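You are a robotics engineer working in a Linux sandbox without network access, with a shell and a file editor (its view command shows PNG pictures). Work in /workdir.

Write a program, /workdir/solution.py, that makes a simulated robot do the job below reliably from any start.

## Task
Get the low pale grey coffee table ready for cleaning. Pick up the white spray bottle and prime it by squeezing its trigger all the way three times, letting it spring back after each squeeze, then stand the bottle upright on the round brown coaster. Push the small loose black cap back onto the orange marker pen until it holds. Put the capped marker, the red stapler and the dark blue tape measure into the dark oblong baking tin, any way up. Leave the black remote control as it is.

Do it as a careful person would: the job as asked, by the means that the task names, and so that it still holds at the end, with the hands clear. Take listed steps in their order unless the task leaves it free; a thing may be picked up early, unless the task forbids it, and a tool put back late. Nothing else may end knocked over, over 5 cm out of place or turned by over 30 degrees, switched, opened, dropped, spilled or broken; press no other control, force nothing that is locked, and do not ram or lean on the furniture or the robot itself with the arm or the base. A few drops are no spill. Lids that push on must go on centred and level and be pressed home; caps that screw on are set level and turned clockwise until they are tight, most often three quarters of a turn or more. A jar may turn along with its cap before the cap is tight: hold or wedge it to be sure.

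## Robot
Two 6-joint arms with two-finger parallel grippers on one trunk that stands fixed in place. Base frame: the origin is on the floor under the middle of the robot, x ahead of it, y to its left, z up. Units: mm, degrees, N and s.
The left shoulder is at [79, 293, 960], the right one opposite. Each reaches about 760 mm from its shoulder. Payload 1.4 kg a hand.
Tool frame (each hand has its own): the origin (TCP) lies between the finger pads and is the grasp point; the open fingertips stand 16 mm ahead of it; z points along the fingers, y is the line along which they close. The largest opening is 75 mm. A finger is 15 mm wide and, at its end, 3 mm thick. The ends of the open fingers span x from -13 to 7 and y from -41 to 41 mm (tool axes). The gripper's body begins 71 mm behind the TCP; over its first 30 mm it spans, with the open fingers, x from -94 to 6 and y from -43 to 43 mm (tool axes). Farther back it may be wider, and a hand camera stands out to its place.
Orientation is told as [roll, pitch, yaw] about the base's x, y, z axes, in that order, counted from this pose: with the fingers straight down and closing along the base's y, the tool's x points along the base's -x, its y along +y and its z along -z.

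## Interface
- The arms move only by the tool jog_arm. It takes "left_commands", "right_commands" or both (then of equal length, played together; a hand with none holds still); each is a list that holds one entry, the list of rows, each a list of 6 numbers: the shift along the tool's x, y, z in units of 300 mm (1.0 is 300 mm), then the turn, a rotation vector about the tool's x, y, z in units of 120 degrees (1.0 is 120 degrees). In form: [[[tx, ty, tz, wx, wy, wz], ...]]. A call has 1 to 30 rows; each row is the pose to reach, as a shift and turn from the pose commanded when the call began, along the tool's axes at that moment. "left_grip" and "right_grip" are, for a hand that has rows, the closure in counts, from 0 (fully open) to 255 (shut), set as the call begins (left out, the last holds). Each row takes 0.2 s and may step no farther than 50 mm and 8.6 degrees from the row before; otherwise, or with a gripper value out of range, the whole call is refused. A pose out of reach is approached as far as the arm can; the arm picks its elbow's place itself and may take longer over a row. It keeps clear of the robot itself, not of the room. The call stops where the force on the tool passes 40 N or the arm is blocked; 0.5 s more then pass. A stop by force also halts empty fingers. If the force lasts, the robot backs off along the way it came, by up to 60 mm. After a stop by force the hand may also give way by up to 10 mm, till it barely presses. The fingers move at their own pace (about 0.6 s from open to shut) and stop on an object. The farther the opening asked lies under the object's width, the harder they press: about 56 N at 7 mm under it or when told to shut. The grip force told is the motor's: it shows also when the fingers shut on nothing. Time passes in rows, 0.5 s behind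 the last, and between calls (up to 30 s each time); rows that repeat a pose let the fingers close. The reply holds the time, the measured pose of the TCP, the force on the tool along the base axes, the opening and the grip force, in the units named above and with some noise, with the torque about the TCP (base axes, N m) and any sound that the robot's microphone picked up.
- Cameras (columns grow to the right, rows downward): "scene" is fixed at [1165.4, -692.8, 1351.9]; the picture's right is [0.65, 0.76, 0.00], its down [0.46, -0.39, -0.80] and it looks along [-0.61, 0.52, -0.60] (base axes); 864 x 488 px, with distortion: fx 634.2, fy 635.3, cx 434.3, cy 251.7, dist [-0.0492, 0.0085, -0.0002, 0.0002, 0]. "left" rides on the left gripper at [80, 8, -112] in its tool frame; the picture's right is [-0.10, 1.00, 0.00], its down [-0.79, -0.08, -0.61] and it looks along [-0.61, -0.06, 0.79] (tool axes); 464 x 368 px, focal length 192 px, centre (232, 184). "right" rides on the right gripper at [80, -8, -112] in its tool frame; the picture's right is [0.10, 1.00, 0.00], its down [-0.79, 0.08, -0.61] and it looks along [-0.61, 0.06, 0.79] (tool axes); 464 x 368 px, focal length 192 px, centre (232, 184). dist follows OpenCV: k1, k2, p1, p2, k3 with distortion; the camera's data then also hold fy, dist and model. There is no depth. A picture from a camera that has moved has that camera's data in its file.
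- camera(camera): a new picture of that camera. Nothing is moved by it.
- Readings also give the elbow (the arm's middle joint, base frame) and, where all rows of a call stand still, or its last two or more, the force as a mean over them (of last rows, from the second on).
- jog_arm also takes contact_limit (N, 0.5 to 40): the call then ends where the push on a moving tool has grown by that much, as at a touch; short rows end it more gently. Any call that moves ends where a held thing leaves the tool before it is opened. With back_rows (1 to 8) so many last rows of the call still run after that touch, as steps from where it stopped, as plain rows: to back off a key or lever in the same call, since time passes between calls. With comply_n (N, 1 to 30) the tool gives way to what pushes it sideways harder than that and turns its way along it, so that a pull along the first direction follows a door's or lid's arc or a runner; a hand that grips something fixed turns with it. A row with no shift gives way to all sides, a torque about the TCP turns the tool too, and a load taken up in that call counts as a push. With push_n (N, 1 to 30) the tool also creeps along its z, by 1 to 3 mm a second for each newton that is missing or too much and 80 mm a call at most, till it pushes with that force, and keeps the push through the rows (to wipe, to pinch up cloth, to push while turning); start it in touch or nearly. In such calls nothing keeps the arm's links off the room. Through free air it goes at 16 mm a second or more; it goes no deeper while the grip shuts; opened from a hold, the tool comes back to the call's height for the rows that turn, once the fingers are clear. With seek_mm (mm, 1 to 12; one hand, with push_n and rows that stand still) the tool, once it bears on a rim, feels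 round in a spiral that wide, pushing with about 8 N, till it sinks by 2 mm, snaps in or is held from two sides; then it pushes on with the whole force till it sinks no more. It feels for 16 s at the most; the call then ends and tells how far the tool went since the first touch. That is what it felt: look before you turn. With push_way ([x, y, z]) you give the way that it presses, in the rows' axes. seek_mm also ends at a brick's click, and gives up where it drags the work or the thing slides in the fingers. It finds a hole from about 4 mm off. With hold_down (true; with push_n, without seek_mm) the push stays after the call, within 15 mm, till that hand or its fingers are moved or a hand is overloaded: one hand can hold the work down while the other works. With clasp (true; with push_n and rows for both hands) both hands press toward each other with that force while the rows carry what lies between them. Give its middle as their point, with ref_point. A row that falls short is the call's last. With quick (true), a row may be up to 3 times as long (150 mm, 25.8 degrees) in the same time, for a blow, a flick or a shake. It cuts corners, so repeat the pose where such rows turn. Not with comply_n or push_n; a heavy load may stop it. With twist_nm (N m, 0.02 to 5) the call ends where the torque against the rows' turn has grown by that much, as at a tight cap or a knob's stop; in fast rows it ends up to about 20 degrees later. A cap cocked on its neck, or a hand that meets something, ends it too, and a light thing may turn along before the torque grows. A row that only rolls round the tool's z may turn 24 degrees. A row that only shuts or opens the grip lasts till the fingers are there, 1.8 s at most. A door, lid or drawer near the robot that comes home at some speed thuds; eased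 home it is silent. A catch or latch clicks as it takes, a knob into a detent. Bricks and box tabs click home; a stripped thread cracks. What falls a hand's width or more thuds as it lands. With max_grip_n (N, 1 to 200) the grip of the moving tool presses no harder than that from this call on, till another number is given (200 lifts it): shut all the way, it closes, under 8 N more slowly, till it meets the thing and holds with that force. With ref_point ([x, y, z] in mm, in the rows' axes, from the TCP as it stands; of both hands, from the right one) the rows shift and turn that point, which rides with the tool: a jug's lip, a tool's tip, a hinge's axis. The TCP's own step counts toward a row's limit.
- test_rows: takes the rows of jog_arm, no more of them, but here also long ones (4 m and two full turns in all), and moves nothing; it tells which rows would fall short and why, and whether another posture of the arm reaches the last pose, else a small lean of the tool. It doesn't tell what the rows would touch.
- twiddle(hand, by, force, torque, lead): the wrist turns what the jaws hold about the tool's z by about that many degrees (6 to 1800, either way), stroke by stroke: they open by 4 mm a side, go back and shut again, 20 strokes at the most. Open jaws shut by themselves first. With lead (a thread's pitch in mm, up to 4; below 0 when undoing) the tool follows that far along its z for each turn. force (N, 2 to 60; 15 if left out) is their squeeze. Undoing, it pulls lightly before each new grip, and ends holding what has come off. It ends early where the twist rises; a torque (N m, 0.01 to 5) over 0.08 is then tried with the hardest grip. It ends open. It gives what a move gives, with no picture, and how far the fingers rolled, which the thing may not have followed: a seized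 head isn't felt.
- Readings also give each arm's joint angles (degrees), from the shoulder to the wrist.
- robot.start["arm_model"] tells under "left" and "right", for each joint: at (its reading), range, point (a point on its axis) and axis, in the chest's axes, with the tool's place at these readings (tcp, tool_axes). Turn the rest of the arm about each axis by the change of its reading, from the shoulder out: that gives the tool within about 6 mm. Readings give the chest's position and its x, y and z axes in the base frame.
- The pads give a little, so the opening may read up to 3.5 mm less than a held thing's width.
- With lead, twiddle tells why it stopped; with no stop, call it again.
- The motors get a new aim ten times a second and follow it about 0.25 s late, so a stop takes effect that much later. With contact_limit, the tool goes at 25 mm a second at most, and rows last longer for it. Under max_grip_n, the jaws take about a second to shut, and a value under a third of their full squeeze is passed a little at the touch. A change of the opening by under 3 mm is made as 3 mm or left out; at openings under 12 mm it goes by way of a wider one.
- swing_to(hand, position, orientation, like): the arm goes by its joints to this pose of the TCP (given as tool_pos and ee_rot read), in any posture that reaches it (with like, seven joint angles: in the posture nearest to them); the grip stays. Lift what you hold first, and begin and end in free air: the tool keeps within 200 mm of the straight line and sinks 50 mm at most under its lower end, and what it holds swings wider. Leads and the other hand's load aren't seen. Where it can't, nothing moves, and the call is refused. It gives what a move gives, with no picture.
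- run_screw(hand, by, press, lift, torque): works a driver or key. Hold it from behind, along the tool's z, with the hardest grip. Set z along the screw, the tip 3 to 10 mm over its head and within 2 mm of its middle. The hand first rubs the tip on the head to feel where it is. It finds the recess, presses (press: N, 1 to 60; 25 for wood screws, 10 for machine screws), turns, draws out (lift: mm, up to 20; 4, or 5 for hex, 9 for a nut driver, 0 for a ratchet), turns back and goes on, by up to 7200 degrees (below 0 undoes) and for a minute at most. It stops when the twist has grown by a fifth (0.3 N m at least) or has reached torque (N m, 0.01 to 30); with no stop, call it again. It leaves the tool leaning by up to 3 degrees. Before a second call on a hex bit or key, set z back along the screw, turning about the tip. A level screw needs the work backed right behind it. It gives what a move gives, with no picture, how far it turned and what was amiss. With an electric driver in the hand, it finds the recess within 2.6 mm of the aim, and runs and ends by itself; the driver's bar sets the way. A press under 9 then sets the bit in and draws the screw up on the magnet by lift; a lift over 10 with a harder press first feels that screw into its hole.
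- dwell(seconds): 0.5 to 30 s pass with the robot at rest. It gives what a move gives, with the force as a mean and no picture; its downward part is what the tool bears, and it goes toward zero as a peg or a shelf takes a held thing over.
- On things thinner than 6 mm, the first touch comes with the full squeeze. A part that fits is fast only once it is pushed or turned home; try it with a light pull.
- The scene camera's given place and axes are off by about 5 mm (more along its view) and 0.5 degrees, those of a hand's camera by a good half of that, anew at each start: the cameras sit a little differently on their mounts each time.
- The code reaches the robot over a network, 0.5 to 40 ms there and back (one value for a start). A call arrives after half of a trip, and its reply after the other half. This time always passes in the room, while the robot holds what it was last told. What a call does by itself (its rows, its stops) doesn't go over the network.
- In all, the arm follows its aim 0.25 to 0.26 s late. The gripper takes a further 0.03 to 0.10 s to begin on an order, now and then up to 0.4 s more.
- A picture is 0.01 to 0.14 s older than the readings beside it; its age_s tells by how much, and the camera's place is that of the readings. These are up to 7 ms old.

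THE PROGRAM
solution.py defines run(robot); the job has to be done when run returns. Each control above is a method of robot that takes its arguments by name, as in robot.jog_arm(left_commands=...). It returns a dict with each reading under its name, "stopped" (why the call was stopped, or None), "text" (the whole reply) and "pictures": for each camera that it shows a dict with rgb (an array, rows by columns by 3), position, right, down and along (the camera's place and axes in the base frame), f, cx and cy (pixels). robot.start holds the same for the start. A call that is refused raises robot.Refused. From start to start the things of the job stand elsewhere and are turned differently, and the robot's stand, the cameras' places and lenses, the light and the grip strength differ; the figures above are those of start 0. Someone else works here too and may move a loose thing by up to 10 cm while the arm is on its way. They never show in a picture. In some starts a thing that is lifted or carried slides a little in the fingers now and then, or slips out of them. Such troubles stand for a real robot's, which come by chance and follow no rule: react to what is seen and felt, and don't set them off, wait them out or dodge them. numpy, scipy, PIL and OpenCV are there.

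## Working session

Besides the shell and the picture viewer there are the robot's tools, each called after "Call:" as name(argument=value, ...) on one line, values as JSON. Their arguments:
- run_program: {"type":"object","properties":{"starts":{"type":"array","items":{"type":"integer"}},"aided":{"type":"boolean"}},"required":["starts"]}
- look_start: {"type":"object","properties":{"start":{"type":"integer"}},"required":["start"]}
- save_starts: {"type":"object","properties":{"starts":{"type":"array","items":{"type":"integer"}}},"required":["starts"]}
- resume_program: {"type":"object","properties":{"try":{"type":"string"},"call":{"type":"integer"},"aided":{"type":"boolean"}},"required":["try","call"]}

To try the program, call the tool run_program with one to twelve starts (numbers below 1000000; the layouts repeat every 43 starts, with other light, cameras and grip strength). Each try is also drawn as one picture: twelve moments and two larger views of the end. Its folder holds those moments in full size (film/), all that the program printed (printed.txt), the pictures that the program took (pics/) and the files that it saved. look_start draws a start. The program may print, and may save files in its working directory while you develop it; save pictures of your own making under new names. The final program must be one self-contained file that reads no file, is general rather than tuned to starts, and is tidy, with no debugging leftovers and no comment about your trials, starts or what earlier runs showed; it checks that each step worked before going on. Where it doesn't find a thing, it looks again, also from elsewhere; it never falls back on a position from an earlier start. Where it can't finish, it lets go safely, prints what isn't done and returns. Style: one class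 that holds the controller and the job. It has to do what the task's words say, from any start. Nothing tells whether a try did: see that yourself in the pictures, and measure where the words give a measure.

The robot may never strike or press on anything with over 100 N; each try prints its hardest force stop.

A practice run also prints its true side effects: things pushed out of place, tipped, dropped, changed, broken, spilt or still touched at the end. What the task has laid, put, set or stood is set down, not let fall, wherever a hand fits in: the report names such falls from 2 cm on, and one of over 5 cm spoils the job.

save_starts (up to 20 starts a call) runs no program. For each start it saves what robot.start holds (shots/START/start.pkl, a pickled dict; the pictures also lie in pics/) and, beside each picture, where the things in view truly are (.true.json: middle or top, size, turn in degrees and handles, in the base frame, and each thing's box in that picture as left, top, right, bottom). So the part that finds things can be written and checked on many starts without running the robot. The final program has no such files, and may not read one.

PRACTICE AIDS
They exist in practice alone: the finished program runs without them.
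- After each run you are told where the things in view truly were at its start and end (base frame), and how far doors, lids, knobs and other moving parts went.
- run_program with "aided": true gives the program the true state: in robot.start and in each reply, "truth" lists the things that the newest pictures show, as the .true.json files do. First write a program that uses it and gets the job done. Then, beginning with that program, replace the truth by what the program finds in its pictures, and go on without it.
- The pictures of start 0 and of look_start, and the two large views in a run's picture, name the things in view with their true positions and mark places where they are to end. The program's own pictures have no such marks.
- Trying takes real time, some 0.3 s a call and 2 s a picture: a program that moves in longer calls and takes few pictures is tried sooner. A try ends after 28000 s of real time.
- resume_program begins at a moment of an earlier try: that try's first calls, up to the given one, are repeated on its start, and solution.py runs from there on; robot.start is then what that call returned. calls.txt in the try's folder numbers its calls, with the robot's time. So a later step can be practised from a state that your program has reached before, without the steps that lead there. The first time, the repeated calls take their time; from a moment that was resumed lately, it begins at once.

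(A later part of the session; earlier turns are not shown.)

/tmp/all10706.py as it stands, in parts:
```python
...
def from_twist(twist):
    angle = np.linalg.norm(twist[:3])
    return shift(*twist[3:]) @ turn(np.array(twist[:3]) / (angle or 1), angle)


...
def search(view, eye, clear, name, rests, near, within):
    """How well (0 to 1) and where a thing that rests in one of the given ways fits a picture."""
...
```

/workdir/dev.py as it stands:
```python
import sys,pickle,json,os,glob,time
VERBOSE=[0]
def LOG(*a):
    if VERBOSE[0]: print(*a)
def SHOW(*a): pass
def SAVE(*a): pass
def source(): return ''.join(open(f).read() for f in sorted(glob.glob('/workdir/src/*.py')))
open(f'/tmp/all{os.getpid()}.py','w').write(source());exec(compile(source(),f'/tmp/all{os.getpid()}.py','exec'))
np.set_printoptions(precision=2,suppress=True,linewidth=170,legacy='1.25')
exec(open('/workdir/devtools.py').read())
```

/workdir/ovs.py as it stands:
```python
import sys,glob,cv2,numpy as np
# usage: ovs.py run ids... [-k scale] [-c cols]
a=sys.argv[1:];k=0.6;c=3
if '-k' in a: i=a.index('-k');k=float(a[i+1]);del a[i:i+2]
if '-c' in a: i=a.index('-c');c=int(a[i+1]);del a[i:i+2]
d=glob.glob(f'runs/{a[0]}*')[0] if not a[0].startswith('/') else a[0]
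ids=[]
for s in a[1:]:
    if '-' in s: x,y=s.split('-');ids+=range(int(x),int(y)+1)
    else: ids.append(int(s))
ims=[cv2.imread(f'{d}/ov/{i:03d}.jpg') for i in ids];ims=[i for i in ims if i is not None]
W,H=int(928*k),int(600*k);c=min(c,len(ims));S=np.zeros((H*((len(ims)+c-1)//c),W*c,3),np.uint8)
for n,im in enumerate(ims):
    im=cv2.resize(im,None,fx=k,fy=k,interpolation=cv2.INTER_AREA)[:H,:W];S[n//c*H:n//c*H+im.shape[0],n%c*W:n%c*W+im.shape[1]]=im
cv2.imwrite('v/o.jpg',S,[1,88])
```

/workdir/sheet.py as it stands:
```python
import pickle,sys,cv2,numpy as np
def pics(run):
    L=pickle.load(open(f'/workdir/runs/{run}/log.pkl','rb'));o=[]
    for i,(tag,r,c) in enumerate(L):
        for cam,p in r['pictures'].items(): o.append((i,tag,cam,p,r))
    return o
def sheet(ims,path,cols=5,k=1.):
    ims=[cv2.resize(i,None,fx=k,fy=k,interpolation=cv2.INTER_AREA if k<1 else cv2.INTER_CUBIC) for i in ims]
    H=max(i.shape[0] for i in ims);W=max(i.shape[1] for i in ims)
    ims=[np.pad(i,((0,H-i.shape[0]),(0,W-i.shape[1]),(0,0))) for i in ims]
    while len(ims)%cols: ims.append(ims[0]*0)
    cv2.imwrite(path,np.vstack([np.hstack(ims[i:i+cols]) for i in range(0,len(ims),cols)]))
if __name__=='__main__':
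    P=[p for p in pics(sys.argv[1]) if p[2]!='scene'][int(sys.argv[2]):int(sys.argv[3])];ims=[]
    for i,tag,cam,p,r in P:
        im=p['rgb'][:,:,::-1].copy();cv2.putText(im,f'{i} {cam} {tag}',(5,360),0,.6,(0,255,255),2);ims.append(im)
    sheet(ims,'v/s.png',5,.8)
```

```bash
cd /workdir && awk '$1>=361 && $1<=381' runs/058_start899/log.txt | grep -v None | cut -c1-140; cat > t_rev.py <<'E'
from off import *
import re
R=[]
for f in sorted(glob.glob('runs/0[345]*/log.txt')):
    g=None;cur=None
    for l in open(f):
        m=re.search(r' take pen (\w+) off \[([^\]]*)\] grip \[([^\]]*)\]',l)
        if m: g=from_twist(np.array(m[3].split(),float))
        m=re.search(r'mating plan ([\d.inf]+)',l)
        if m and g is not None: cur=dict(run=f.split('/')[1],side=g[2,0],place=g[2,3],cost=float(m[1]),n=0,snap=0,worst=0);R.append(cur)
        if cur:
            if ' slide ' in l: cur['n']+=1/3
            if 'snap' in l: cur['snap']=1
            m=re.search(r' push \d+ \[([^\]]*)\]',l)
            if m: cur['worst']=max(cur['worst'],np.abs(np.array(m[1].split(),float)).max())
for rev in (0,1):
    S=[r for r in R if (r['side']<0)==rev];print('reversed',rev,len(S),'snap',np.mean([r['snap'] for r in S]).round(2),'first',np.mean([r['snap'] and r['n']<1.1 for r in S]).round(2),'cost',np.median([r['cost'] for r in S]))
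for lo,hi in((0,3),(3,4),(4,5),(5,6),(6,7),(7,99)):
    S=[r for r in R if lo<=r['cost']<hi]
    if S: print(lo,hi,len(S),'rev',sum(r['side']<0 for r in S),'snap',np.mean([r['snap'] for r in S]).round(2),'first',np.mean([r['snap'] and r['n']<1.1 for r in S]).round(2))
for r in R:
    if r['side']<0 or r['n']>1.1 or r['worst']>20: print(r['run'],round(r['side'],1),r['place'],r['cost'],round(r['n']),r['snap'],r['worst'])
E
timeout 200 python t_rev.py
```

```text
 361.6 take stapler right off [-0.08  0.04  0.07  0.51 -0.56  0.83] grip [  0. 160.   0.   0.   0.  44.]
 362.9 width 35.1 35.5 54.2
 365.2 glide right 4.0 0.6
 365.2 match right tin (0.91, 0.26, 0.1)
 365.2 match right coaster (0.89, 0.11, 0.2)
 365.2 match right stapler (0.72, 0.82, 0.3)
 365.2 match right tape (1.0, 0.2, 1.9)
 365.2 match right remote (0.85, 1.0, 0.4)
 365.2 match right tin (0.96, 0.26, 0.1)
 365.2 match right coaster (1.0, 0.11, 0.1)
 365.2 match right tape (0.71, 0.19, 0.5)
 365.2 PIC 116 right
 370.1 match scene tin (1.0, 0.74, 0.1)
 370.1 match scene coaster (1.0, 0.37, 0.0)
 370.1 match scene bottle (0.98, 0.82, 0.0)
 370.1 match scene stapler (0.44, 0.61, 0.2)
 370.1 match scene tape (1.0, 1.0, 0.0)
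 370.1 match scene remote (0.9, 1.0, 0.0)
 370.1 match scene stapler (0.42, 0.61, 0.2)
 370.1 match right tin (0.5, 0.42, 1.4)
 370.1 match right stapler (0.59, 0.8, 1.9)
 370.1 match right tape (0.91, 0.72, 1.2)
 370.1 match right tin (0.52, 0.43, 0.4)
 370.1 match right stapler (0.58, 0.81, 1.9)
 370.1 pivot stapler 0 (51.668604190049436, 71.99999999999997)
 370.1 PIC 117 scene
 370.1 PIC 118 right
 373.7 glide right 1.3 0.2
 376.2 lay stapler right off [  0.16  -1.41   0.15 -13.5    4.39  -5.55]
 380.6 glide right 2.7 0.5
 380.6 match right tin (0.33, 0.7, 3.7)
 380.6 match right tape (0.92, 0.83, 0.5)
 380.6 match right tin (0.46, 0.56, 1.0)
 380.6 PIC 119 right
 380.6 CHECKPOINT puttape call 347
 380.6 corners [[5.4], [5.4], [inf], [inf]]
 380.6 ready tape 4.6
reversed 0 43 snap 0.79 first 0.63 cost 4.98
reversed 1 97 snap 0.9 first 0.82 cost 5.94
3 4 3 rev 1 snap 0.67 first 0.67
4 5 32 rev 11 snap 0.94 first 0.75
5 6 58 rev 38 snap 0.84 first 0.81
6 7 35 rev 35 snap 0.89 first 0.74
7 99 10 rev 10 snap 0.9 first 0.8
030_start0 -1.0 -35.0 5.22 1 1 7.5
030_start1 -1.0 -35.0 5.94 1 1 11.0
030_start10 -1.0 -35.0 6.06 0 0 0
030_start10 -1.0 -35.0 6.68 1 1 8.2
030_start17 1.0 -35.0 4.3 3 1 7.7
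030_start2 -1.0 -35.0 7.43 1 1 8.2
030_start3 1.0 -46.0 4.4 3 1 22.2
030_start4 -1.0 -35.0 6.54 1 1 4.8
030_start6 -1.0 -35.0 5.45 1 1 8.9
031_start0 -1.0 -35.0 4.96 4 0 16.2
031_start0 -1.0 -35.0 6.13 2 1 11.9
031_start19 -1.0 -35.0 6.19 1 1 7.5
031_start21 -1.0 -35.0 11.91 1 1 7.9
031_start22 -1.0 -35.0 6.96 2 1 2.9
031_start23 -1.0 -35.0 5.81 1 1 6.0
031_start3 1.0 -35.0 4.13 4 1 19.9
031_start5 -0.9 -46.0 4.94 1 1 5.8
035_start25 -1.0 -35.0 5.48 1 1 8.2
035_start27 -1.0 -35.0 6.02 1 1 7.8
035_start28 1.0 -35.0 5.28 3 1 8.8
035_start29 -1.0 -35.0 6.05 1 1 5.3
035_start7 -1.0 -35.0 6.69 1 1 6.4
035_start8 -1.0 -35.0 5.91 1 0 4.2
035_start8 -1.0 -35.0 6.19 1 1 6.1
036_start43 -1.0 -35.0 5.94 1 1 5.5
036_start44 -1.0 -35.0 6.13 1 1 9.6
036_start45 -1.0 -35.0 6.19 1 1 8.0
036_start47 -1.0 -35.0 5.33 1 1 2.4
036_start49 -1.0 -35.0 4.63 1 1 7.0
036_start52 -1.0 -35.0 5.92 1 1 8.5
036_start53 -1.0 -35.0 5.39 1 1 8.1
036_start55 -0.9 -35.0 5.87 1 1 5.7
036_start56 0.9 -46.0 4.08 2 1 5.0
038_start48 -0.9 -35.0 5.23 1 1 8.2
038_start50 -1.0 -35.0 6.11 1 1 7.6
038_start51 -1.0 -35.0 5.84 1 1 6.3
038_start54 -0.8 -46.0 6.02 0 0 0
038_start54 -0.8 -46.0 6.11 3 1 6.6
038_start58 -1.0 -35.0 5.86 1 1 3.3
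038_start59 -1.0 -35.0 6.21 1 1 5.8
038_start60 -0.9 -35.0 5.18 1 1 8.8
038_start61 -0.9 -35.0 6.81 1 1 6.7
038_start62 -1.0 -35.0 6.07 1 1 5.5
039_start57 -1.0 -35.0 6.94 1 1 4.0
039_start64 -1.0 -35.0 7.66 1 1 6.3
039_start65 -0.9 -35.0 5.54 0 0 0
039_start65 -0.9 -35.0 5.56 1 1 9.3
039_start66 -1.0 -35.0 4.88 1 1 7.9
039_start68 -1.0 -35.0 5.25 1 1 7.4
039_start69 1.0 -46.0 5.27 2 0 32.3
039_start70 -1.0 -35.0 5.29 1 1 6.6
039_start72 -1.0 -35.0 6.31 2 1 4.6
049_start118 -1.0 -35.0 6.13 1 1 9.8
049_start161 -1.0 -35.0 6.52 1 1 11.7
049_start32 0.9 -46.0 4.91 3 1 22.3
050_start204 -1.0 -35.0 6.91 1 1 11.5
050_start73 -1.0 -35.0 6.03 1 1 6.8
050_start76 -1.0 -35.0 4.53 1 1 7.1
050_start77 -0.9 -35.0 5.88 1 1 5.3
050_start78 -1.0 -35.0 5.44 1 1 4.8
050_start79 -1.0 -35.0 5.3 1 1 5.6
050_start80 -1.0 -35.0 7.14 3 1 12.2
050_start83 -1.0 -35.0 5.8 1 1 5.1
050_start84 -1.0 -35.0 5.06 1 1 5.3
051_start860 -1.0 -35.0 5.53 1 1 4.8
051_start861 -1.0 -35.0 6.24 1 1 6.7
051_start862 -1.0 -35.0 5.95 1 1 5.5
051_start864 -1.0 -35.0 4.95 1 1 4.0
051_start865 -0.9 -35.0 5.18 1 1 9.9
051_start866 -1.0 -35.0 6.43 1 1 6.2
051_start867 -1.0 -35.0 6.65 1 1 7.8
051_start869 -1.0 -35.0 6.79 2 1 7.7
051_start870 -1.0 -35.0 3.89 1 1 6.3
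051_start871 -0.8 -35.0 4.69 1 1 10.6
055_start865 -0.9 -35.0 5.0 1 1 6.8
055_start872 -0.9 -35.0 5.07 1 1 6.4
055_start875 -1.0 -35.0 5.92 1 1 4.3
055_start876 -1.0 -35.0 6.55 0 0 0
055_start876 -1.0 -35.0 6.9 1 1 7.8
055_start877 -0.8 -46.0 5.22 3 1 11.8
055_start878 -0.9 -35.0 5.82 1 1 6.1
055_start879 -1.0 -35.0 7.4 1 1 3.8
055_start880 -1.0 -35.0 6.18 4 0 14.8
055_start880 1.0 -35.0 5.26 4 0 0
055_start881 -1.0 -35.0 7.43 1 1 7.5
055_start882 -1.0 -35.0 8.5 1 1 6.5
056_start883 -1.0 -35.0 5.55 1 1 9.9
056_start884 0.9 -46.0 4.25 3 1 13.8
056_start885 -1.0 -35.0 4.94 1 1 9.8
056_start887 -1.0 -35.0 4.53 1 1 8.8
056_start889 -1.0 -35.0 6.37 1 1 6.2
056_start890 -1.0 -35.0 6.22 1 1 10.5
056_start892 -1.0 -35.0 6.3 1 1 8.8
056_start893 -1.0 -35.0 5.12 1 1 6.6
056_start894 -1.0 -35.0 4.51 1 1 7.0
058_start895 -1.0 -35.0 4.38 1 1 6.5
058_start896 -1.0 -35.0 6.11 1 1 6.0
058_start897 -1.0 -35.0 8.04 1 1 11.2
058_start900 -1.0 -35.0 5.93 1 1 6.5
058_start901 -1.0 -35.0 inf 0 0 0
058_start901 -1.0 -35.0 inf 0 0 0
058_start901 -0.9 -46.0 5.74 1 1 2.4
058_start903 -1.0 -35.0 5.71 1 1 9.5
058_start904 -1.0 -35.0 7.45 4 0 111.8
058_start905 -1.0 -35.0 7.16 1 1 5.5
058_start929 -0.9 -35.0 5.71 1 1 7.9
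```

```bash
cd /workdir && python ovs.py 058_start899 116 117 118 119 -k 1.1 -c 2; grep -n "def support" -A22 src/d_vision*; grep -n "def is_sound" -A8 src/*; grep -n "def in_hand" -A14 src/*; grep -h "pivot" runs/05*/log.txt | cut -c1-80 | awk '{print $3,$4}' | sort | uniq -c
```

```text
258:def support(name, pose, spread, sights):
259-    """How much some sights (a view, its camera's pose, its clear pixels) speak for a pose."""
260-    total = 0
261-    for view, eye, clear in sights:
262-        fit = fit_shape(view, SHAPES[name], inverse(eye) @ pose, spread, clear, name)
263-        if fit and fit.shown > 0.4:
264-            total += fit.shown * (likeness(view, name, inverse(eye) @ pose, fit, clear) - 0.6)
265-    return total
266-
267-
268-def shows_blue(view, rim):
269-    middle = rim.pixels.mean(axis=0)
270-    inside = middle + np.multiply.outer(np.arange(0, 1, 0.1), rim.pixels - middle)
271-    return (look_up(view, view.maps, COLOURS.index("blue"), inside) > 0.4).mean() > 0.015
272-
273-
274-def guesses(view, eye, clear, name, rest, near, within):
275-    """Rough poses for a thing that rests in a given way, the likeliest first."""
276-    back, main, found = inverse(eye), placed(rest, [main_part(name)])[0], []
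277-    stands = abs(rest[2, 2]) > 0.9
278-    stands_round = stands and name in ("cap", "coaster")
279-    if name == "tape" and not stands:
280-        main = placed(shift(z=15), [main])[0]._replace(colour="blue")
src/d_vision.py:188:def is_sound(fit, least_shown=0.3):
src/d_vision.py-189-    """Whether a fit can be trusted; the less of a thing shows, the better it has to be."""
src/d_vision.py-190-    return bool(fit and fit.shown >= least_shown and fit.quality > 0.8 - 0.25 * fit.shown
src/d_vision.py-191-                and fit.surprise < 20)
src/d_vision.py-192-
src/d_vision.py-193-
src/d_vision.py-194-def clear_of(view, covers):
src/d_vision.py-195-    """The pixels outside the parts (in the camera's axes), each widened by its margin."""
src/d_vision.py-196-    hidden = np.ones(view.size[::-1], np.uint8)
src/d_vision.py:243:def in_hand(pose):
src/d_vision.py-244-    """The covariance of a thing that may slide and pivot between the fingers."""
src/d_vision.py-245-    rates = lever(np.eye(4), pose)
src/d_vision.py-246-    return rates * np.array([1, 5, 1.5, 3, 0.4, 3]) ** 2 @ rates.T
src/d_vision.py-247-
src/d_vision.py-248-
src/d_vision.py-249-def likeness(view, name, expected, fit, clear):
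src/d_vision.py-250-    """How much (0 to 1) a fitted outline looks like a thing."""
src/d_vision.py-251-    seen = expected @ from_twist(fit.twist)
src/d_vision.py-252-    rim = outline(view, SHAPES[name], seen)
src/d_vision.py-253-    if not len(rim.points):
src/d_vision.py-254-        return 0
src/d_vision.py-255-    return 0.5 * fit.quality + 0.65 * best_shift(view, rim, clear, 0.3)[1]
src/d_vision.py-256-
src/d_vision.py-257-
      7 bottle 0
      7 cap 0
      1 marker -0.04
      2 marker 0
      1 marker 0.01
      1 marker 0.04
      1 marker 0.08
      5 pen 0
      1 pen 0.12
      1 pen 0.13
      1 pen 0.52
      1 stapler -0.07
      1 stapler -0.1
      1 stapler -0.13
      1 stapler -0.23
      1 stapler -0.24
      6 stapler 0
      2 stapler 0.01
      1 stapler 0.02
      1 stapler 0.08
     60 tape 0
```

View /workdir/v/o.jpg

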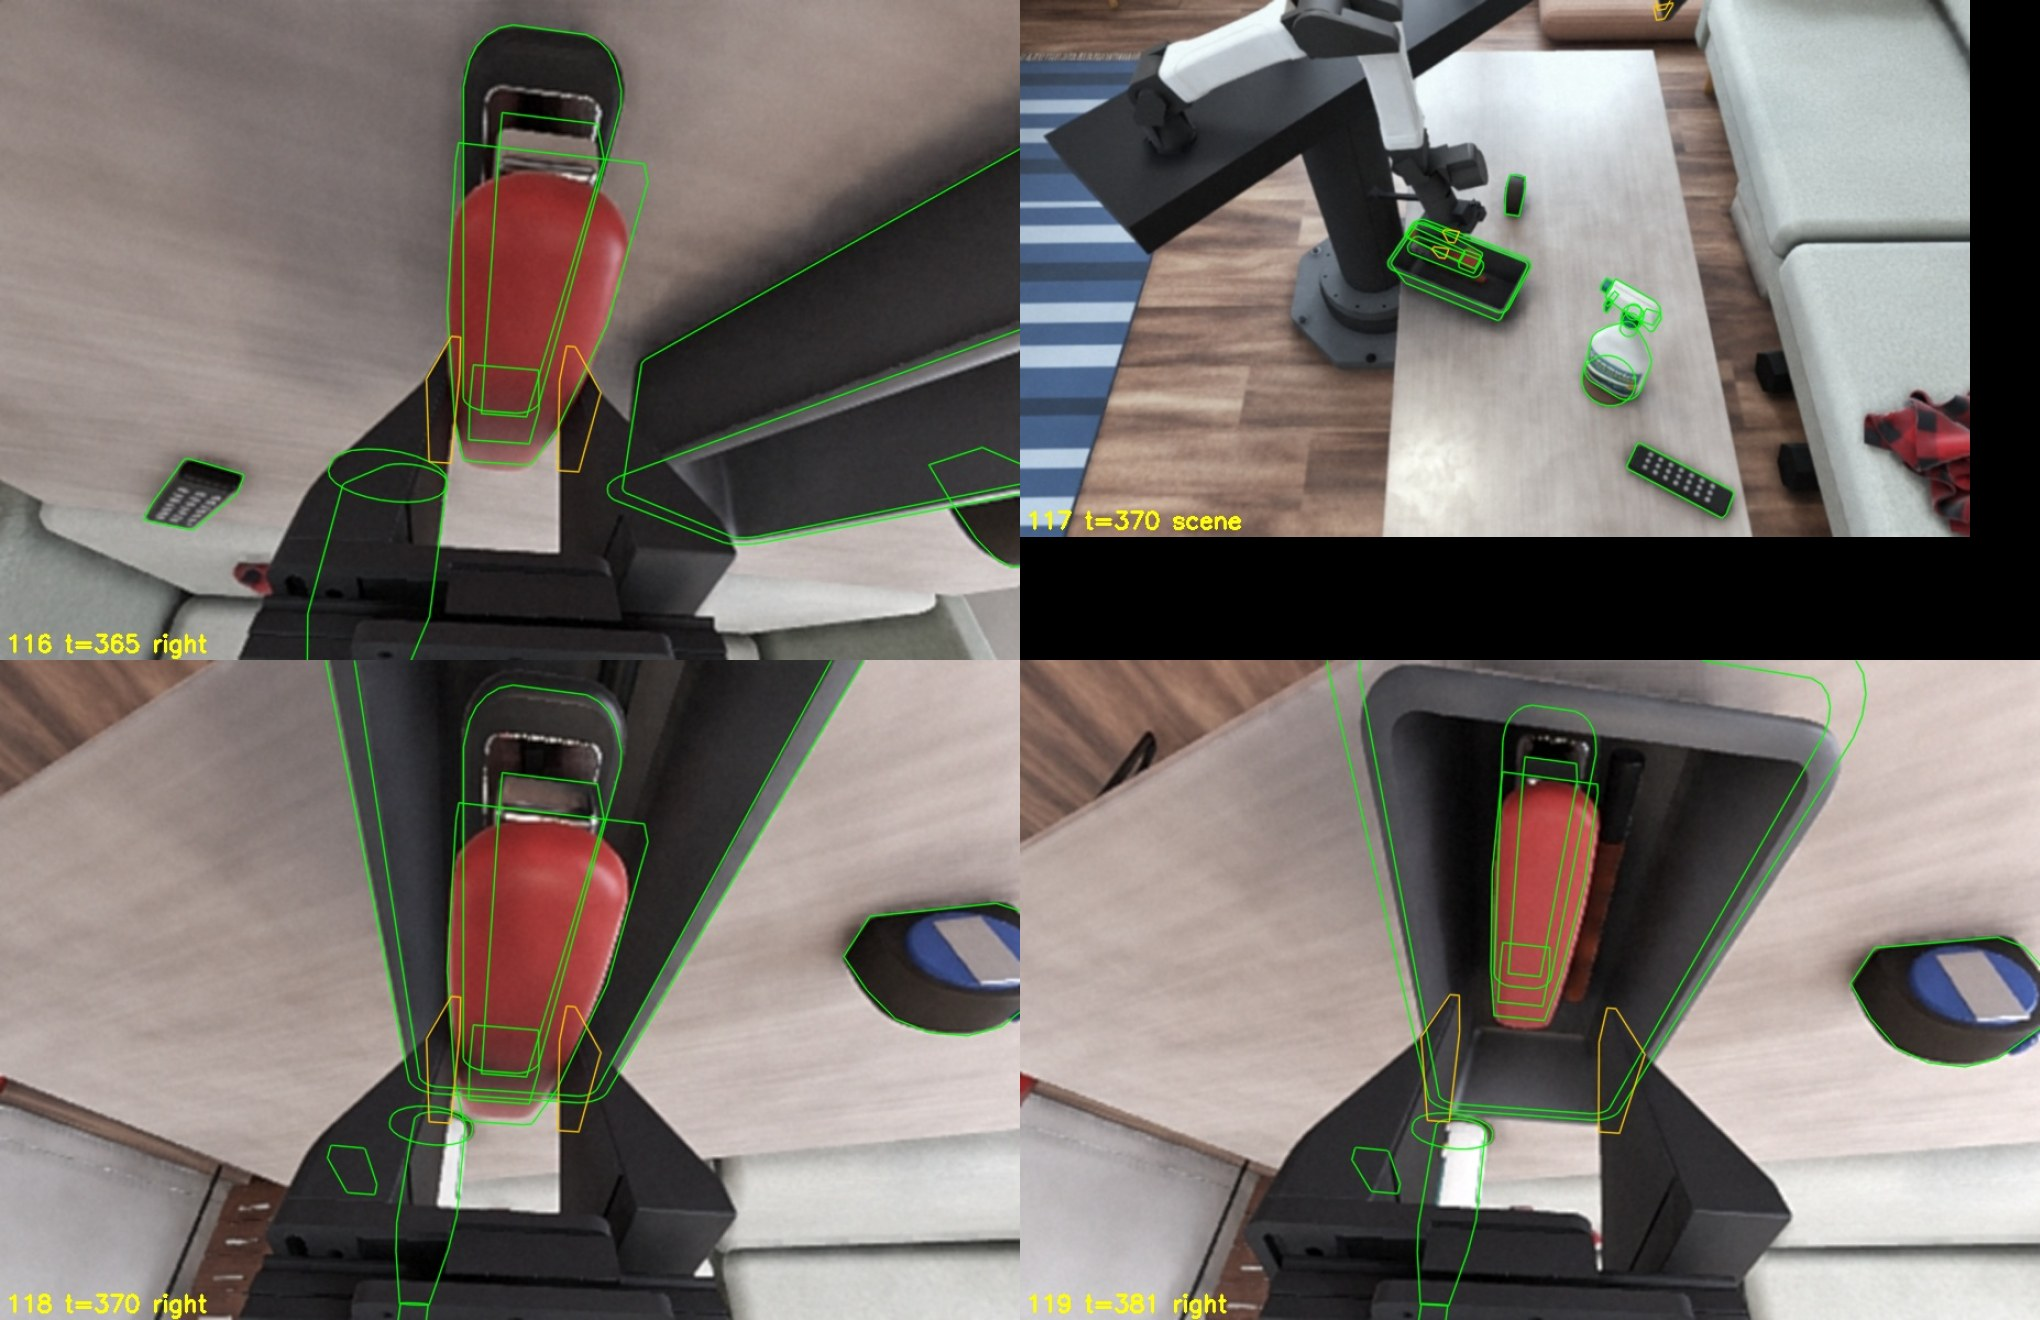

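Call:
run_program(starts=[907,908,909,910,911,912,913,914,915,916,917,918])

```text
start 907: the program ran to its end; ended at 867 s after 799 calls; force stops 0; side effects: none; picture: runs/059_start907/film.png
truly, at the start (base frame, mm): spray bottle middle [699.0, 135.0, 587.0], turned 83.0 degrees; spray bottle trigger middle [694.0, 98.0, 677.0], turned to -0.0 degrees (shut 0.0, open 20.0); coaster middle [635.0, -84.0, 455.0], turned 158.0 degrees; marker pen middle [437.0, -85.0, 459.0], turned 108.0 degrees; loaf tin middle [418.0, 147.0, 487.0], turned -174.0 degrees; stapler middle [474.0, -182.0, 468.0], turned -165.0 degrees; tape measure middle [394.0, 288.0, 485.0], turned 132.0 degrees; stapler arm middle [473.0, -182.0, 493.0], turned to -0.0 degrees (shut 0.0, open 9.0); coffee table middle [505.0, 216.0, 225.0], turned 0.0 degrees; marker cap middle [320.0, -34.0, 467.0], turned 0.0 degrees
truly, at the end (base frame, mm): spray bottle middle [642.0, -83.0, 593.0], turned 41.0 degrees; spray bottle trigger middle [614.0, -107.0, 683.0], turned to -0.0 degrees (shut 0.0, open 20.0); coaster middle [635.0, -84.0, 455.0], turned 158.0 degrees; loaf tin middle [418.0, 150.0, 487.0], turned -173.0 degrees; stapler middle [439.0, 170.0, 472.0], turned 7.0 degrees; tape measure middle [341.0, 140.0, 489.0], turned 96.0 degrees
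truly, parts that move: spray bottle trigger turns from 0 (shut) to 20 (open) degrees: -0 at the start, -0 to 20 on the way, -0 at the end; stapler arm turns from 0 (shut) to 9 (open) degrees: -0 at the start, -0 to 0.7 on the way, -0 at the end
Mishaps: the fingers missed the bottle; the hand has no room; the fingers didn't get round the bottle; the arm met something; the pen has been moved; the pen doesn't show in front of the cap; a pose is out of reach
The job is done.

start 908: the program ran to its end; ended at 897 s after 515 calls; force stops 0; side effects: none; picture: runs/059_start908/film.png
truly, at the start (base frame, mm): spray bottle middle [520.0, -4.0, 587.0], turned -70.0 degrees; spray bottle trigger middle [508.0, 31.0, 677.0], turned to -0.0 degrees (shut 0.0, open 20.0); coaster middle [511.0, -157.0, 455.0], turned -49.0 degrees; marker pen middle [348.0, -151.0, 459.0], turned 107.0 degrees; loaf tin middle [318.0, 40.0, 487.0], turned -91.0 degrees; stapler middle [279.0, -274.0, 468.0], turned 96.0 degrees; tape measure middle [325.0, 207.0, 485.0], turned 161.0 degrees; stapler arm middle [279.0, -273.0, 493.0], turned to -0.0 degrees (shut 0.0, open 9.0); coffee table middle [416.0, 150.0, 225.0], turned 0.0 degrees; marker cap middle [231.0, -100.0, 467.0], turned 0.0 degrees; remote control middle [606.0, -300.0, 461.0], turned 60.0 degrees
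truly, at the end (base frame, mm): spray bottle middle [521.0, -177.0, 593.0], turned 96.0 degrees; spray bottle trigger middle [524.0, -213.0, 683.0], turned to -0.0 degrees (shut 0.0, open 20.0); coaster middle [516.0, -159.0, 455.0], turned -48.0 degrees; loaf tin middle [330.0, -26.0, 487.0], turned -91.0 degrees; tape measure middle [334.0, 42.0, 489.0], turned 178.0 degrees
truly, parts that move: spray bottle trigger turns from 0 (shut) to 20 (open) degrees: -0 at the start, -0 to 20 on the way, -0 at the end; stapler arm turns from 0 (shut) to 9 (open) degrees: -0 at the start, -0 to 2.5 on the way, -0 at the end
Mishaps: the coaster has moved; the arm met something; the bottle slipped from the fingers; the cap has been moved; the tin was not where it had been; no way to get hold of the cap; the pen has no cap on; the stapler slipped from the fingers; the tape has been moved; the tin has moved; no way to get hold of the pen
Not done: cap the pen; put the marker in the tin

start 909: the program ran to its end; ended at 407 s after 369 calls; force stops 0; side effects: none; picture: runs/059_start909/film.png
truly, at the start (base frame, mm): spray bottle middle [685.0, 166.0, 587.0], turned 59.0 degrees; spray bottle trigger middle [666.0, 135.0, 677.0], turned to -0.0 degrees (shut 0.0, open 20.0); coaster middle [622.0, -32.0, 455.0], turned -72.0 degrees; marker pen middle [437.0, -57.0, 459.0], turned 107.0 degrees; loaf tin middle [421.0, 215.0, 487.0], turned 161.0 degrees; stapler middle [275.0, -228.0, 468.0], turned 70.0 degrees; tape measure middle [345.0, 390.0, 485.0], turned 12.0 degrees; marker cap middle [320.0, -6.0, 467.0], turned 0.0 degrees; stapler arm middle [275.0, -227.0, 493.0], turned to -0.0 degrees (shut 0.0, open 9.0); coffee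 table middle [505.0, 244.0, 225.0], turned 0.0 degrees; remote control middle [695.0, -206.0, 461.0], turned 60.0 degrees
truly, at the end (base frame, mm): spray bottle middle [622.0, -39.0, 593.0], turned -6.0 degrees; coaster middle [622.0, -32.0, 455.0], turned -73.0 degrees; marker pen middle [402.0, 236.0, 463.0], turned 71.0 degrees; loaf tin middle [421.0, 215.0, 487.0], turned 161.0 degrees; stapler middle [400.0, 204.0, 472.0], turned -19.0 degrees; tape measure middle [498.0, 190.0, 489.0], turned 72.0 degrees; stapler arm middle [401.0, 203.0, 497.0], turned to -0.0 degrees (shut 0.0, open 9.0)
truly, parts that move: spray bottle trigger turns from 0 (shut) to 20 (open) degrees: -0 at the start, -0 to 20 on the way, -0 at the end; stapler arm turns from 0 (shut) to 9 (open) degrees: -0 at the start, -0 to -0 on the way, -0 at the end
The job is done.

start 910: the program ran to its end; ended at 322 s after 278 calls; force stops 0; side effects: none; picture: runs/059_start910/film.png
truly, at the start (base frame, mm): spray bottle middle [646.0, 237.0, 587.0], turned -16.0 degrees; spray bottle trigger middle [610.0, 247.0, 677.0], turned to -0.0 degrees (shut 0.0, open 20.0); coaster middle [658.0, 10.0, 455.0], turned -165.0 degrees; marker pen middle [441.0, -51.0, 459.0], turned 107.0 degrees; loaf tin middle [423.0, 123.0, 487.0], turned 16.0 degrees; stapler middle [285.0, -254.0, 468.0], turned 134.0 degrees; tape measure middle [481.0, 317.0, 485.0], turned 42.0 degrees; coffee table middle [509.0, 250.0, 225.0], turned 0.0 degrees; marker cap middle [324.0, 0.0, 467.0], turned 0.0 degrees; stapler arm middle [284.0, -253.0, 493.0], turned to -0.0 degrees (shut 0.0, open 9.0)
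truly, at the end (base frame, mm): spray bottle middle [660.0, 10.0, 593.0], turned -26.0 degrees; spray bottle trigger middle [627.0, 26.0, 683.0], turned to -0.0 degrees (shut 0.0, open 20.0); coaster middle [658.0, 10.0, 455.0], turned -165.0 degrees; marker pen middle [395.0, 128.0, 463.0], turned 105.0 degrees; loaf tin middle [425.0, 124.0, 487.0], turned 16.0 degrees; stapler middle [403.0, 97.0, 472.0], turned -165.0 degrees; tape measure middle [505.0, 137.0, 489.0], turned -73.0 degrees
truly, parts that move: spray bottle trigger turns from 0 (shut) to 20 (open) degrees: -0 at the start, -0 to 20 on the way, -0 at the end; stapler arm turns from 0 (shut) to 9 (open) degrees: -0 at the start, -0 to -0 on the way, -0 at the end
The job is done.

start 911: the program ran to its end; ended at 326 s after 276 calls; force stops 0; side effects: none; picture: runs/059_start911/film.png
truly, at the start (base frame, mm): spray bottle middle [653.0, 146.0, 587.0], turned -34.0 degrees; spray bottle trigger middle [623.0, 167.0, 677.0], turned to -0.0 degrees (shut 0.0, open 20.0); coaster middle [654.0, -38.0, 455.0], turned 98.0 degrees; marker pen middle [387.0, -76.0, 459.0], turned 108.0 degrees; loaf tin middle [352.0, 84.0, 487.0], turned -179.0 degrees; stapler middle [350.0, -280.0, 468.0], turned -76.0 degrees; tape measure middle [435.0, 299.0, 485.0], turned -13.0 degrees; stapler arm middle [350.0, -281.0, 493.0], turned to -0.0 degrees (shut 0.0, open 9.0); marker cap middle [270.0, -25.0, 467.0], turned 0.0 degrees; coffee table middle [455.0, 225.0, 225.0], turned 0.0 degrees; remote control middle [645.0, -225.0, 461.0], turned 60.0 degrees
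truly, at the end (base frame, mm): spray bottle middle [653.0, -39.0, 593.0], turned -30.0 degrees; coaster middle [654.0, -38.0, 455.0], turned 97.0 degrees; marker pen middle [321.0, 100.0, 463.0], turned 92.0 degrees; loaf tin middle [353.0, 84.0, 487.0], turned -178.0 degrees; stapler middle [330.0, 67.0, 472.0], turned 2.0 degrees; tape measure middle [436.0, 81.0, 489.0], turned -88.0 degrees
truly, parts that move: spray bottle trigger turns from 0 (shut) to 20 (open) degrees: -0 at the start, -0 to 20 on the way, -0 at the end; stapler arm turns from 0 (shut) to 9 (open) degrees: -0 at the start, -0 to -0 on the way, -0 at the end
The job is done.

start 912: the program ran to its end; ended at 388 s after 333 calls; force stops 0; side effects: none; picture: runs/059_start912/film.png
truly, at the start (base frame, mm): spray bottle middle [629.0, 199.0, 587.0], turned -30.0 degrees; spray bottle trigger middle [597.0, 218.0, 677.0], turned to -0.0 degrees (shut 0.0, open 20.0); coaster middle [655.0, 0.0, 455.0], turned -89.0 degrees; marker pen middle [438.0, -1.0, 459.0], turned 107.0 degrees; loaf tin middle [415.0, 161.0, 487.0], turned -11.0 degrees; stapler middle [307.0, -213.0, 468.0], turned -9.0 degrees; tape measure middle [368.0, 317.0, 485.0], turned 91.0 degrees; marker cap middle [321.0, 50.0, 467.0], turned 0.0 degrees; stapler arm middle [308.0, -213.0, 493.0], turned to -0.0 degrees (shut 0.0, open 9.0); coffee table middle [506.0, 300.0, 225.0], turned 0.0 degrees
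truly, at the end (base frame, mm): spray bottle middle [647.0, 2.0, 593.0], turned -24.0 degrees; spray bottle trigger middle [613.0, 16.0, 683.0], turned to -0.0 degrees (shut 0.0, open 20.0); coaster middle [655.0, 0.0, 455.0], turned -89.0 degrees; marker pen middle [432.0, 138.0, 463.0], turned -100.0 degrees; loaf tin middle [416.0, 163.0, 487.0], turned -10.0 degrees; stapler middle [438.0, 166.0, 472.0], turned -7.0 degrees; tape measure middle [334.0, 172.0, 489.0], turned -100.0 degrees
truly, parts that move: spray bottle trigger turns from 0 (shut) to 20 (open) degrees: -0 at the start, -0 to 20 on the way, -0 at the end; stapler arm turns from 0 (shut) to 9 (open) degrees: -0 at the start, -0 to -0 on the way, -0 at the end
The job is done.

start 913: the program ran to its end; ended at 379 s after 325 calls; force stops 0; side effects: none; picture: runs/059_start913/film.png
truly, at the start (base frame, mm): spray bottle middle [567.0, 146.0, 587.0], turned 56.0 degrees; spray bottle trigger middle [546.0, 115.0, 677.0], turned to -0.0 degrees (shut 0.0, open 20.0); coaster middle [651.0, -26.0, 455.0], turned 26.0 degrees; marker pen middle [387.0, -79.0, 459.0], turned 107.0 degrees; loaf tin middle [358.0, 156.0, 487.0], turned -73.0 degrees; stapler middle [342.0, -325.0, 468.0], turned 84.0 degrees; tape measure middle [345.0, 351.0, 485.0], turned -22.0 degrees; marker cap middle [270.0, -28.0, 467.0], turned 0.0 degrees; coffee table middle [455.0, 222.0, 225.0], turned 0.0 degrees; stapler arm middle [342.0, -324.0, 493.0], turned to -0.0 degrees (shut 0.0, open 9.0); remote control middle [645.0, -228.0, 461.0], turned 60.0 degrees
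truly, at the end (base frame, mm): spray bottle middle [656.0, -19.0, 593.0], turned 3.0 degrees; spray bottle trigger middle [620.0, -21.0, 683.0], turned to -0.0 degrees (shut 0.0, open 20.0); coaster middle [651.0, -26.0, 455.0], turned 26.0 degrees; marker pen middle [320.0, 169.0, 463.0], turned 17.0 degrees; loaf tin middle [358.0, 156.0, 487.0], turned -73.0 degrees; stapler middle [364.0, 181.0, 472.0], turned -70.0 degrees; tape measure middle [383.0, 78.0, 489.0], turned 17.0 degrees
truly, parts that move: spray bottle trigger turns from 0 (shut) to 20 (open) degrees: -0 at the start, -0 to 20 on the way, -0 at the end; stapler arm turns from 0 (shut) to 9 (open) degrees: -0 at the start, -0 to -0 on the way, -0 at the end
The job is done.

start 914: the program ran to its end; ended at 418 s after 401 calls; force stops 0; side effects: none; picture: runs/059_start914/film.png
truly, at the start (base frame, mm): spray bottle middle [572.0, 9.0, 587.0], turned 64.0 degrees; spray bottle trigger middle [556.0, -24.0, 677.0], turned to -0.0 degrees (shut 0.0, open 20.0); coaster middle [600.0, -134.0, 455.0], turned -1.0 degrees; marker pen middle [348.0, -151.0, 459.0], turned 108.0 degrees; loaf tin middle [301.0, 12.0, 487.0], turned 169.0 degrees; stapler middle [313.0, -308.0, 468.0], turned -5.0 degrees; tape measure middle [397.0, 210.0, 485.0], turned 90.0 degrees; coffee table middle [416.0, 150.0, 225.0], turned 0.0 degrees; stapler arm middle [314.0, -308.0, 493.0], turned to -0.0 degrees (shut 0.0, open 9.0); marker cap middle [231.0, -100.0, 467.0], turned 0.0 degrees
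truly, at the end (base frame, mm): spray bottle middle [613.0, -126.0, 593.0], turned -2.0 degrees; spray bottle trigger middle [576.0, -125.0, 683.0], turned to -0.0 degrees (shut 0.0, open 20.0); coaster middle [600.0, -134.0, 455.0], turned -1.0 degrees; marker pen middle [411.0, -11.0, 463.0], turned 80.0 degrees; loaf tin middle [394.0, 16.0, 487.0], turned 169.0 degrees; stapler middle [409.0, 27.0, 472.0], turned -9.0 degrees; tape measure middle [314.0, 26.0, 489.0], turned 80.0 degrees
truly, parts that move: spray bottle trigger turns from 0 (shut) to 20 (open) degrees: -0 at the start, -0 to 20 on the way, -0 at the end; stapler arm turns from 0 (shut) to 9 (open) degrees: -0 at the start, -0 to 0.9 on the way, -0 at the end
Mishaps: the bottle isn't on the middle of the coaster; the tin was not where it had been; the pen doesn't show in front of the cap
The job is done.

start 915: the program ran to its end; ended at 356 s after 315 calls; force stops 0; side effects: none; picture: runs/059_start915/film.png
truly, at the start (base frame, mm): spray bottle middle [602.0, 213.0, 587.0], turned 34.0 degrees; spray bottle trigger middle [572.0, 193.0, 677.0], turned to -0.0 degrees (shut 0.0, open 20.0); coaster middle [667.0, 97.0, 455.0], turned 105.0 degrees; marker pen middle [531.0, -54.0, 459.0], turned 153.0 degrees; loaf tin middle [313.0, 37.0, 487.0], turned -18.0 degrees; stapler middle [567.0, -218.0, 468.0], turned -116.0 degrees; tape measure middle [386.0, 245.0, 485.0], turned 45.0 degrees; marker cap middle [412.0, -101.0, 467.0], turned 45.0 degrees; coffee table middle [366.0, 206.0, 225.0], turned 45.0 degrees; stapler arm middle [567.0, -219.0, 493.0], turned to -0.0 degrees (shut 0.0, open 9.0)
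truly, at the end (base frame, mm): spray bottle middle [667.0, 96.0, 593.0], turned -19.0 degrees; spray bottle trigger middle [633.0, 108.0, 683.0], turned to -0.0 degrees (shut 0.0, open 20.0); coaster middle [667.0, 97.0, 455.0], turned 105.0 degrees; marker pen middle [291.0, 26.0, 463.0], turned 72.0 degrees; loaf tin middle [314.0, 37.0, 487.0], turned -18.0 degrees; stapler middle [299.0, 55.0, 472.0], turned -18.0 degrees; tape measure middle [390.0, 4.0, 489.0], turned -108.0 degrees
truly, parts that move: spray bottle trigger turns from 0 (shut) to 20 (open) degrees: -0 at the start, -0 to 20 on the way, -0 at the end; stapler arm turns from 0 (shut) to 9 (open) degrees: -0 at the start, -0 to 0.1 on the way, -0 at the end
The job is done.

start 916: the program ran to its end; ended at 398 s after 348 calls; force stops 0; side effects: none; picture: runs/059_start916/film.png
truly, at the start (base frame, mm): spray bottle middle [303.0, -130.0, 587.0], turned -32.0 degrees; spray bottle trigger middle [272.0, -110.0, 677.0], turned to -0.0 degrees (shut 0.0, open 20.0); coaster middle [283.0, 118.0, 455.0], turned 99.0 degrees; marker pen middle [485.0, 101.0, 459.0], turned -73.0 degrees; loaf tin middle [528.0, -77.0, 487.0], turned 6.0 degrees; stapler middle [552.0, 264.0, 468.0], turned 6.0 degrees; tape measure middle [498.0, -317.0, 485.0], turned 67.0 degrees; remote control middle [227.0, 250.0, 461.0], turned -120.0 degrees; stapler arm middle [553.0, 264.0, 493.0], turned to -0.0 degrees (shut 0.0, open 9.0); coffee table middle [417.0, -200.0, 225.0], turned 180.0 degrees; marker cap middle [602.0, 50.0, 467.0], turned 180.0 degrees
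truly, at the end (base frame, mm): spray bottle middle [283.0, 122.0, 593.0], turned -39.0 degrees; spray bottle trigger middle [254.0, 145.0, 683.0], turned to -0.0 degrees (shut 0.0, open 20.0); coaster middle [283.0, 118.0, 455.0], turned 99.0 degrees; marker pen middle [561.0, -90.0, 463.0], turned -85.0 degrees; loaf tin middle [528.0, -77.0, 487.0], turned 6.0 degrees; stapler middle [547.0, -63.0, 472.0], turned 5.0 degrees; tape measure middle [447.0, -79.0, 489.0], turned 94.0 degrees
truly, parts that move: spray bottle trigger turns from 0 (shut) to 20 (open) degrees: -0 at the start, -0 to 20 on the way, -0 at the end; stapler arm turns from 0 (shut) to 9 (open) degrees: -0 at the start, -0 to -0 on the way, -0 at the end
The job is done.

start 917: the program ran to its end; ended at 406 s after 337 calls; force stops 0; side effects: none; picture: runs/059_start917/film.png
truly, at the start (base frame, mm): spray bottle middle [652.0, -66.0, 587.0], turned -41.0 degrees; spray bottle trigger middle [624.0, -43.0, 677.0], turned to -0.0 degrees (shut 0.0, open 20.0); coaster middle [626.0, -243.0, 455.0], turned -93.0 degrees; marker pen middle [437.0, -234.0, 459.0], turned 107.0 degrees; loaf tin middle [380.0, -63.0, 487.0], turned 0.0 degrees; stapler middle [370.0, -499.0, 468.0], turned 90.0 degrees; tape measure middle [369.0, 68.0, 485.0], turned -83.0 degrees; stapler arm middle [370.0, -498.0, 493.0], turned to -0.0 degrees (shut 0.0, open 9.0); marker cap middle [320.0, -183.0, 467.0], turned 0.0 degrees; remote control middle [695.0, -383.0, 461.0], turned 60.0 degrees
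truly, at the end (base frame, mm): spray bottle middle [623.0, -243.0, 593.0], turned 2.0 degrees; spray bottle trigger middle [586.0, -244.0, 683.0], turned to -0.0 degrees (shut 0.0, open 20.0); coaster middle [626.0, -243.0, 455.0], turned -93.0 degrees; marker pen middle [364.0, -89.0, 463.0], turned -92.0 degrees; loaf tin middle [380.0, -63.0, 487.0], turned 0.0 degrees; stapler middle [356.0, -54.0, 472.0], turned -1.0 degrees; tape measure middle [458.0, -67.0, 489.0], turned -90.0 degrees
truly, parts that move: spray bottle trigger turns from 0 (shut) to 20 (open) degrees: -0 at the start, -0 to 20 on the way, -0 at the end; stapler arm turns from 0 (shut) to 9 (open) degrees: -0 at the start, -0 to -0 on the way, -0 at the end
Mishaps: the stapler has been moved
The job is done.

start 918: the program ran to its end; ended at 366 s after 337 calls; force stops 0; side effects: none; picture: runs/059_start918/film.png
truly, at the start (base frame, mm): spray bottle middle [586.0, 78.0, 587.0], turned 141.0 degrees; spray bottle trigger middle [614.0, 55.0, 677.0], turned to -0.0 degrees (shut 0.0, open 20.0); coaster middle [550.0, -85.0, 455.0], turned 57.0 degrees; marker pen middle [397.0, -101.0, 459.0], turned 107.0 degrees; loaf tin middle [355.0, 138.0, 487.0], turned 153.0 degrees; stapler middle [371.0, -247.0, 468.0], turned 56.0 degrees; tape measure middle [354.0, 313.0, 485.0], turned 179.0 degrees; stapler arm middle [372.0, -246.0, 493.0], turned to -0.0 degrees (shut 0.0, open 9.0); marker cap middle [280.0, -50.0, 467.0], turned 0.0 degrees; coffee table middle [465.0, 200.0, 225.0], turned 0.0 degrees; remote control middle [655.0, -250.0, 461.0], turned 60.0 degrees
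truly, at the end (base frame, mm): spray bottle middle [561.0, -87.0, 593.0], turned 141.0 degrees; coaster middle [550.0, -85.0, 455.0], turned 57.0 degrees; marker pen middle [324.0, 141.0, 463.0], turned 67.0 degrees; loaf tin middle [294.0, 129.0, 487.0], turned 153.0 degrees; stapler middle [314.0, 104.0, 472.0], turned -26.0 degrees; tape measure middle [227.0, 161.0, 489.0], turned -117.0 degrees
truly, parts that move: spray bottle trigger turns from 0 (shut) to 20 (open) degrees: -0 at the start, -0 to 20 on the way, -0 at the end; stapler arm turns from 0 (shut) to 9 (open) degrees: -0 at the start, -0 to -0 on the way, -0 at the end
Mishaps: the tin was not where it had been
The job is done.
```

```bash
cd /workdir && cp -r src src_059; grep "TROUBLE\|STOP\|SOUND\| take \| lay \|relay\|rake\|ready\|CHECK" runs/059_start908/log.txt | cut -c1-210 | awk '!seen[$2 $3 $4 $5 $6 $7 int($1)]++' | head -120
```

```text
  35.0 CHECKPOINT primebottle call 41
  35.0 ready bottle 2.76
  75.6 take bottle left off [-0.13  0.22 -0.24  1.33 -1.91  1.08] grip [  0. 128.   0.   0.   0. 254.]
 101.0 SOUND heard: click
 108.4 SOUND heard: click
 115.5 SOUND heard: click
 123.6 CHECKPOINT standbottle call 99
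 132.5 TROUBLE the coaster has moved [('stand_bottle', 2068), ('lay', 1826)]
 160.5 TROUBLE the coaster has moved [('stand_bottle', 2068), ('lay', 1826)]
 175.3 TROUBLE the coaster has moved [('stand_bottle', 2068), ('lay', 1826)]
 205.0 TROUBLE the coaster has moved [('stand_bottle', 2068), ('lay', 1826)]
 205.0 relay bottle 0.69
 214.3 TROUBLE the arm met something [('stand_bottle', 2062), ('fetch', 1926), ('ready', 1903), ('relay', 1889), ('lay', 1828), ('glide', 1268)]
 214.3 relay bottle 0.62
 225.5 TROUBLE the arm met something [('stand_bottle', 2062), ('fetch', 1926), ('ready', 1903), ('relay', 1889), ('lay', 1828), ('glide', 1268)]
 225.5 relay bottle 0.49
 235.4 TROUBLE the arm met something [('stand_bottle', 2062), ('fetch', 1926), ('ready', 1903), ('relay', 1889), ('lay', 1828), ('glide', 1268)]
 235.4 relay bottle 0.91
 246.5 TROUBLE the arm met something [('stand_bottle', 2062), ('fetch', 1926), ('ready', 1903), ('relay', 1889), ('lay', 1828), ('glide', 1268)]
 246.5 relay bottle 1.2
 260.6 TROUBLE the arm met something [('stand_bottle', 2062), ('fetch', 1926), ('ready', 1903), ('relay', 1889), ('lay', 1828), ('glide', 1268)]
 265.1 relay bottle 1.8
 278.4 TROUBLE the arm met something [('stand_bottle', 2062), ('fetch', 1926), ('ready', 1903), ('relay', 1889), ('lay', 1828), ('glide', 1268)]
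 286.2 TROUBLE the arm met something [('empty_hands', 1910), ('put_aside', 1855), ('lay', 1828), ('glide', 1268)]
 295.4 STOP stopped in row 23 (left hand): the held thing left the tool; the commanded pose is now the measured one []
 295.4 TROUBLE the bottle slipped from the fingers [('empty_hands', 1910), ('put_aside', 1855), ('lay', 1817), ('move', 1355), ('drive', 1242), ('send', 1220), ('check_holds', 1423)]
 297.6 CHECKPOINT cappen call 236
 297.6 ready cap 0.0
 297.6 ready pen inf
 320.4 TROUBLE the cap has been moved [('cap_pen', 2389), ('fetch_pen_and_cap', 2182), ('ready', 1903), ('relay', 1885), ('take', 1799), ('grasp', 1774), ('confirm', 1736)]
 320.4 ready cap 1.11
 320.4 ready pen 1.91
 320.4 ready cap inf
 330.0 TROUBLE the tin was not where it had been [('cap_pen', 2389), ('fetch_pen_and_cap', 2182), ('ready', 1903), ('relay', 1885), ('take', 1799), ('grasp', 1774), ('confirm', 1732)]
 354.8 ready cap inf
 354.8 TROUBLE no way to get hold of the cap [('cap_pen', 2389), ('fetch_pen_and_cap', 2175), ('ready', 1903), ('relay', 1884), ('clear_beside', 1873), ('rake_cap', 2117)]
 354.8 CHECKPOINT putmarker call 279
 354.8 TROUBLE the pen has no cap on [('<lambda>', 2547), ('stow', 2460)]
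 354.8 CHECKPOINT putstapler call 288
 354.8 ready stapler 1.86
 605.8 take stapler right off [ 0.28  0.03 -0.17  0.38  0.16 -0.74] grip [  0. 170.   0.   0.   0.  44.]
 611.3 STOP stopped in row 4 (right hand): the held thing left the tool; the commanded pose is now the measured one []
 611.3 TROUBLE the stapler slipped from the fingers [('<lambda>', 2548), ('stow', 2476), ('lay', 1817), ('move', 1355), ('drive', 1242), ('send', 1220), ('check_holds', 1423)]
 619.0 ready stapler 1.86
 632.7 take stapler right off [-0.24 -0.1  -0.21 -0.52  0.79  0.16] grip [-179.    0.   16.    0.    0.   44.]
 650.5 lay stapler right off [-0.45  0.79  0.85 -1.77 -1.48 -5.55]
 654.9 CHECKPOINT puttape call 348
 654.9 ready tape 3.49
 671.6 TROUBLE the tape has been moved [('<lambda>', 2549), ('stow', 2472), ('fetch', 1926), ('take', 1799), ('grasp', 1774), ('confirm', 1736)]
 677.2 ready tape 3.55
 691.2 take tape left off [ 0.11 -0.32 -0.26  0.22  0.15 -1.07] grip [-177.    0.   31.   14.    0.   44.]
 703.1 TROUBLE the tin has moved [('<lambda>', 2549), ('stow', 2476), ('lay', 1826)]
 721.8 lay tape left off [ -2.2    1.44   1.02  -4.31   4.8  -12.34]
 726.3 CHECKPOINT leavebottle call 409
 753.2 take bottle left off [-0.29  0.02 -0.01 -1.35  1.31  0.71] grip [-97. -97. -46.   2.   0. 190.]
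 778.0 relay bottle 1.19
 797.6 lay bottle left off [-0.05  1.68 -1.08  6.09  0.02 -3.1 ]
 802.8 ready bottle 0.07
 822.7 take bottle right off [ 0.3   0.16 -0.25  1.58 -1.6  -0.23] grip [179.  -0.  16.   0.   0. 254.]
 840.5 lay bottle right off [ 0.15 -0.03  0.01  0.72 -1.38 -2.47]
 845.1 CHECKPOINT standbottle call 505
 845.1 CHECKPOINT cappen call 505
 845.1 ready cap 5.67
 845.1 ready pen inf
 845.1 TROUBLE no way to get hold of the pen [('cap_pen', 2389), ('fetch_pen_and_cap', 2182), ('ready', 1903), ('relay', 1884), ('clear_beside', 1872)]
 845.1 CHECKPOINT putmarker call 509
 845.1 TROUBLE the pen has no cap on [('<lambda>', 2547), ('stow', 2460)]
```

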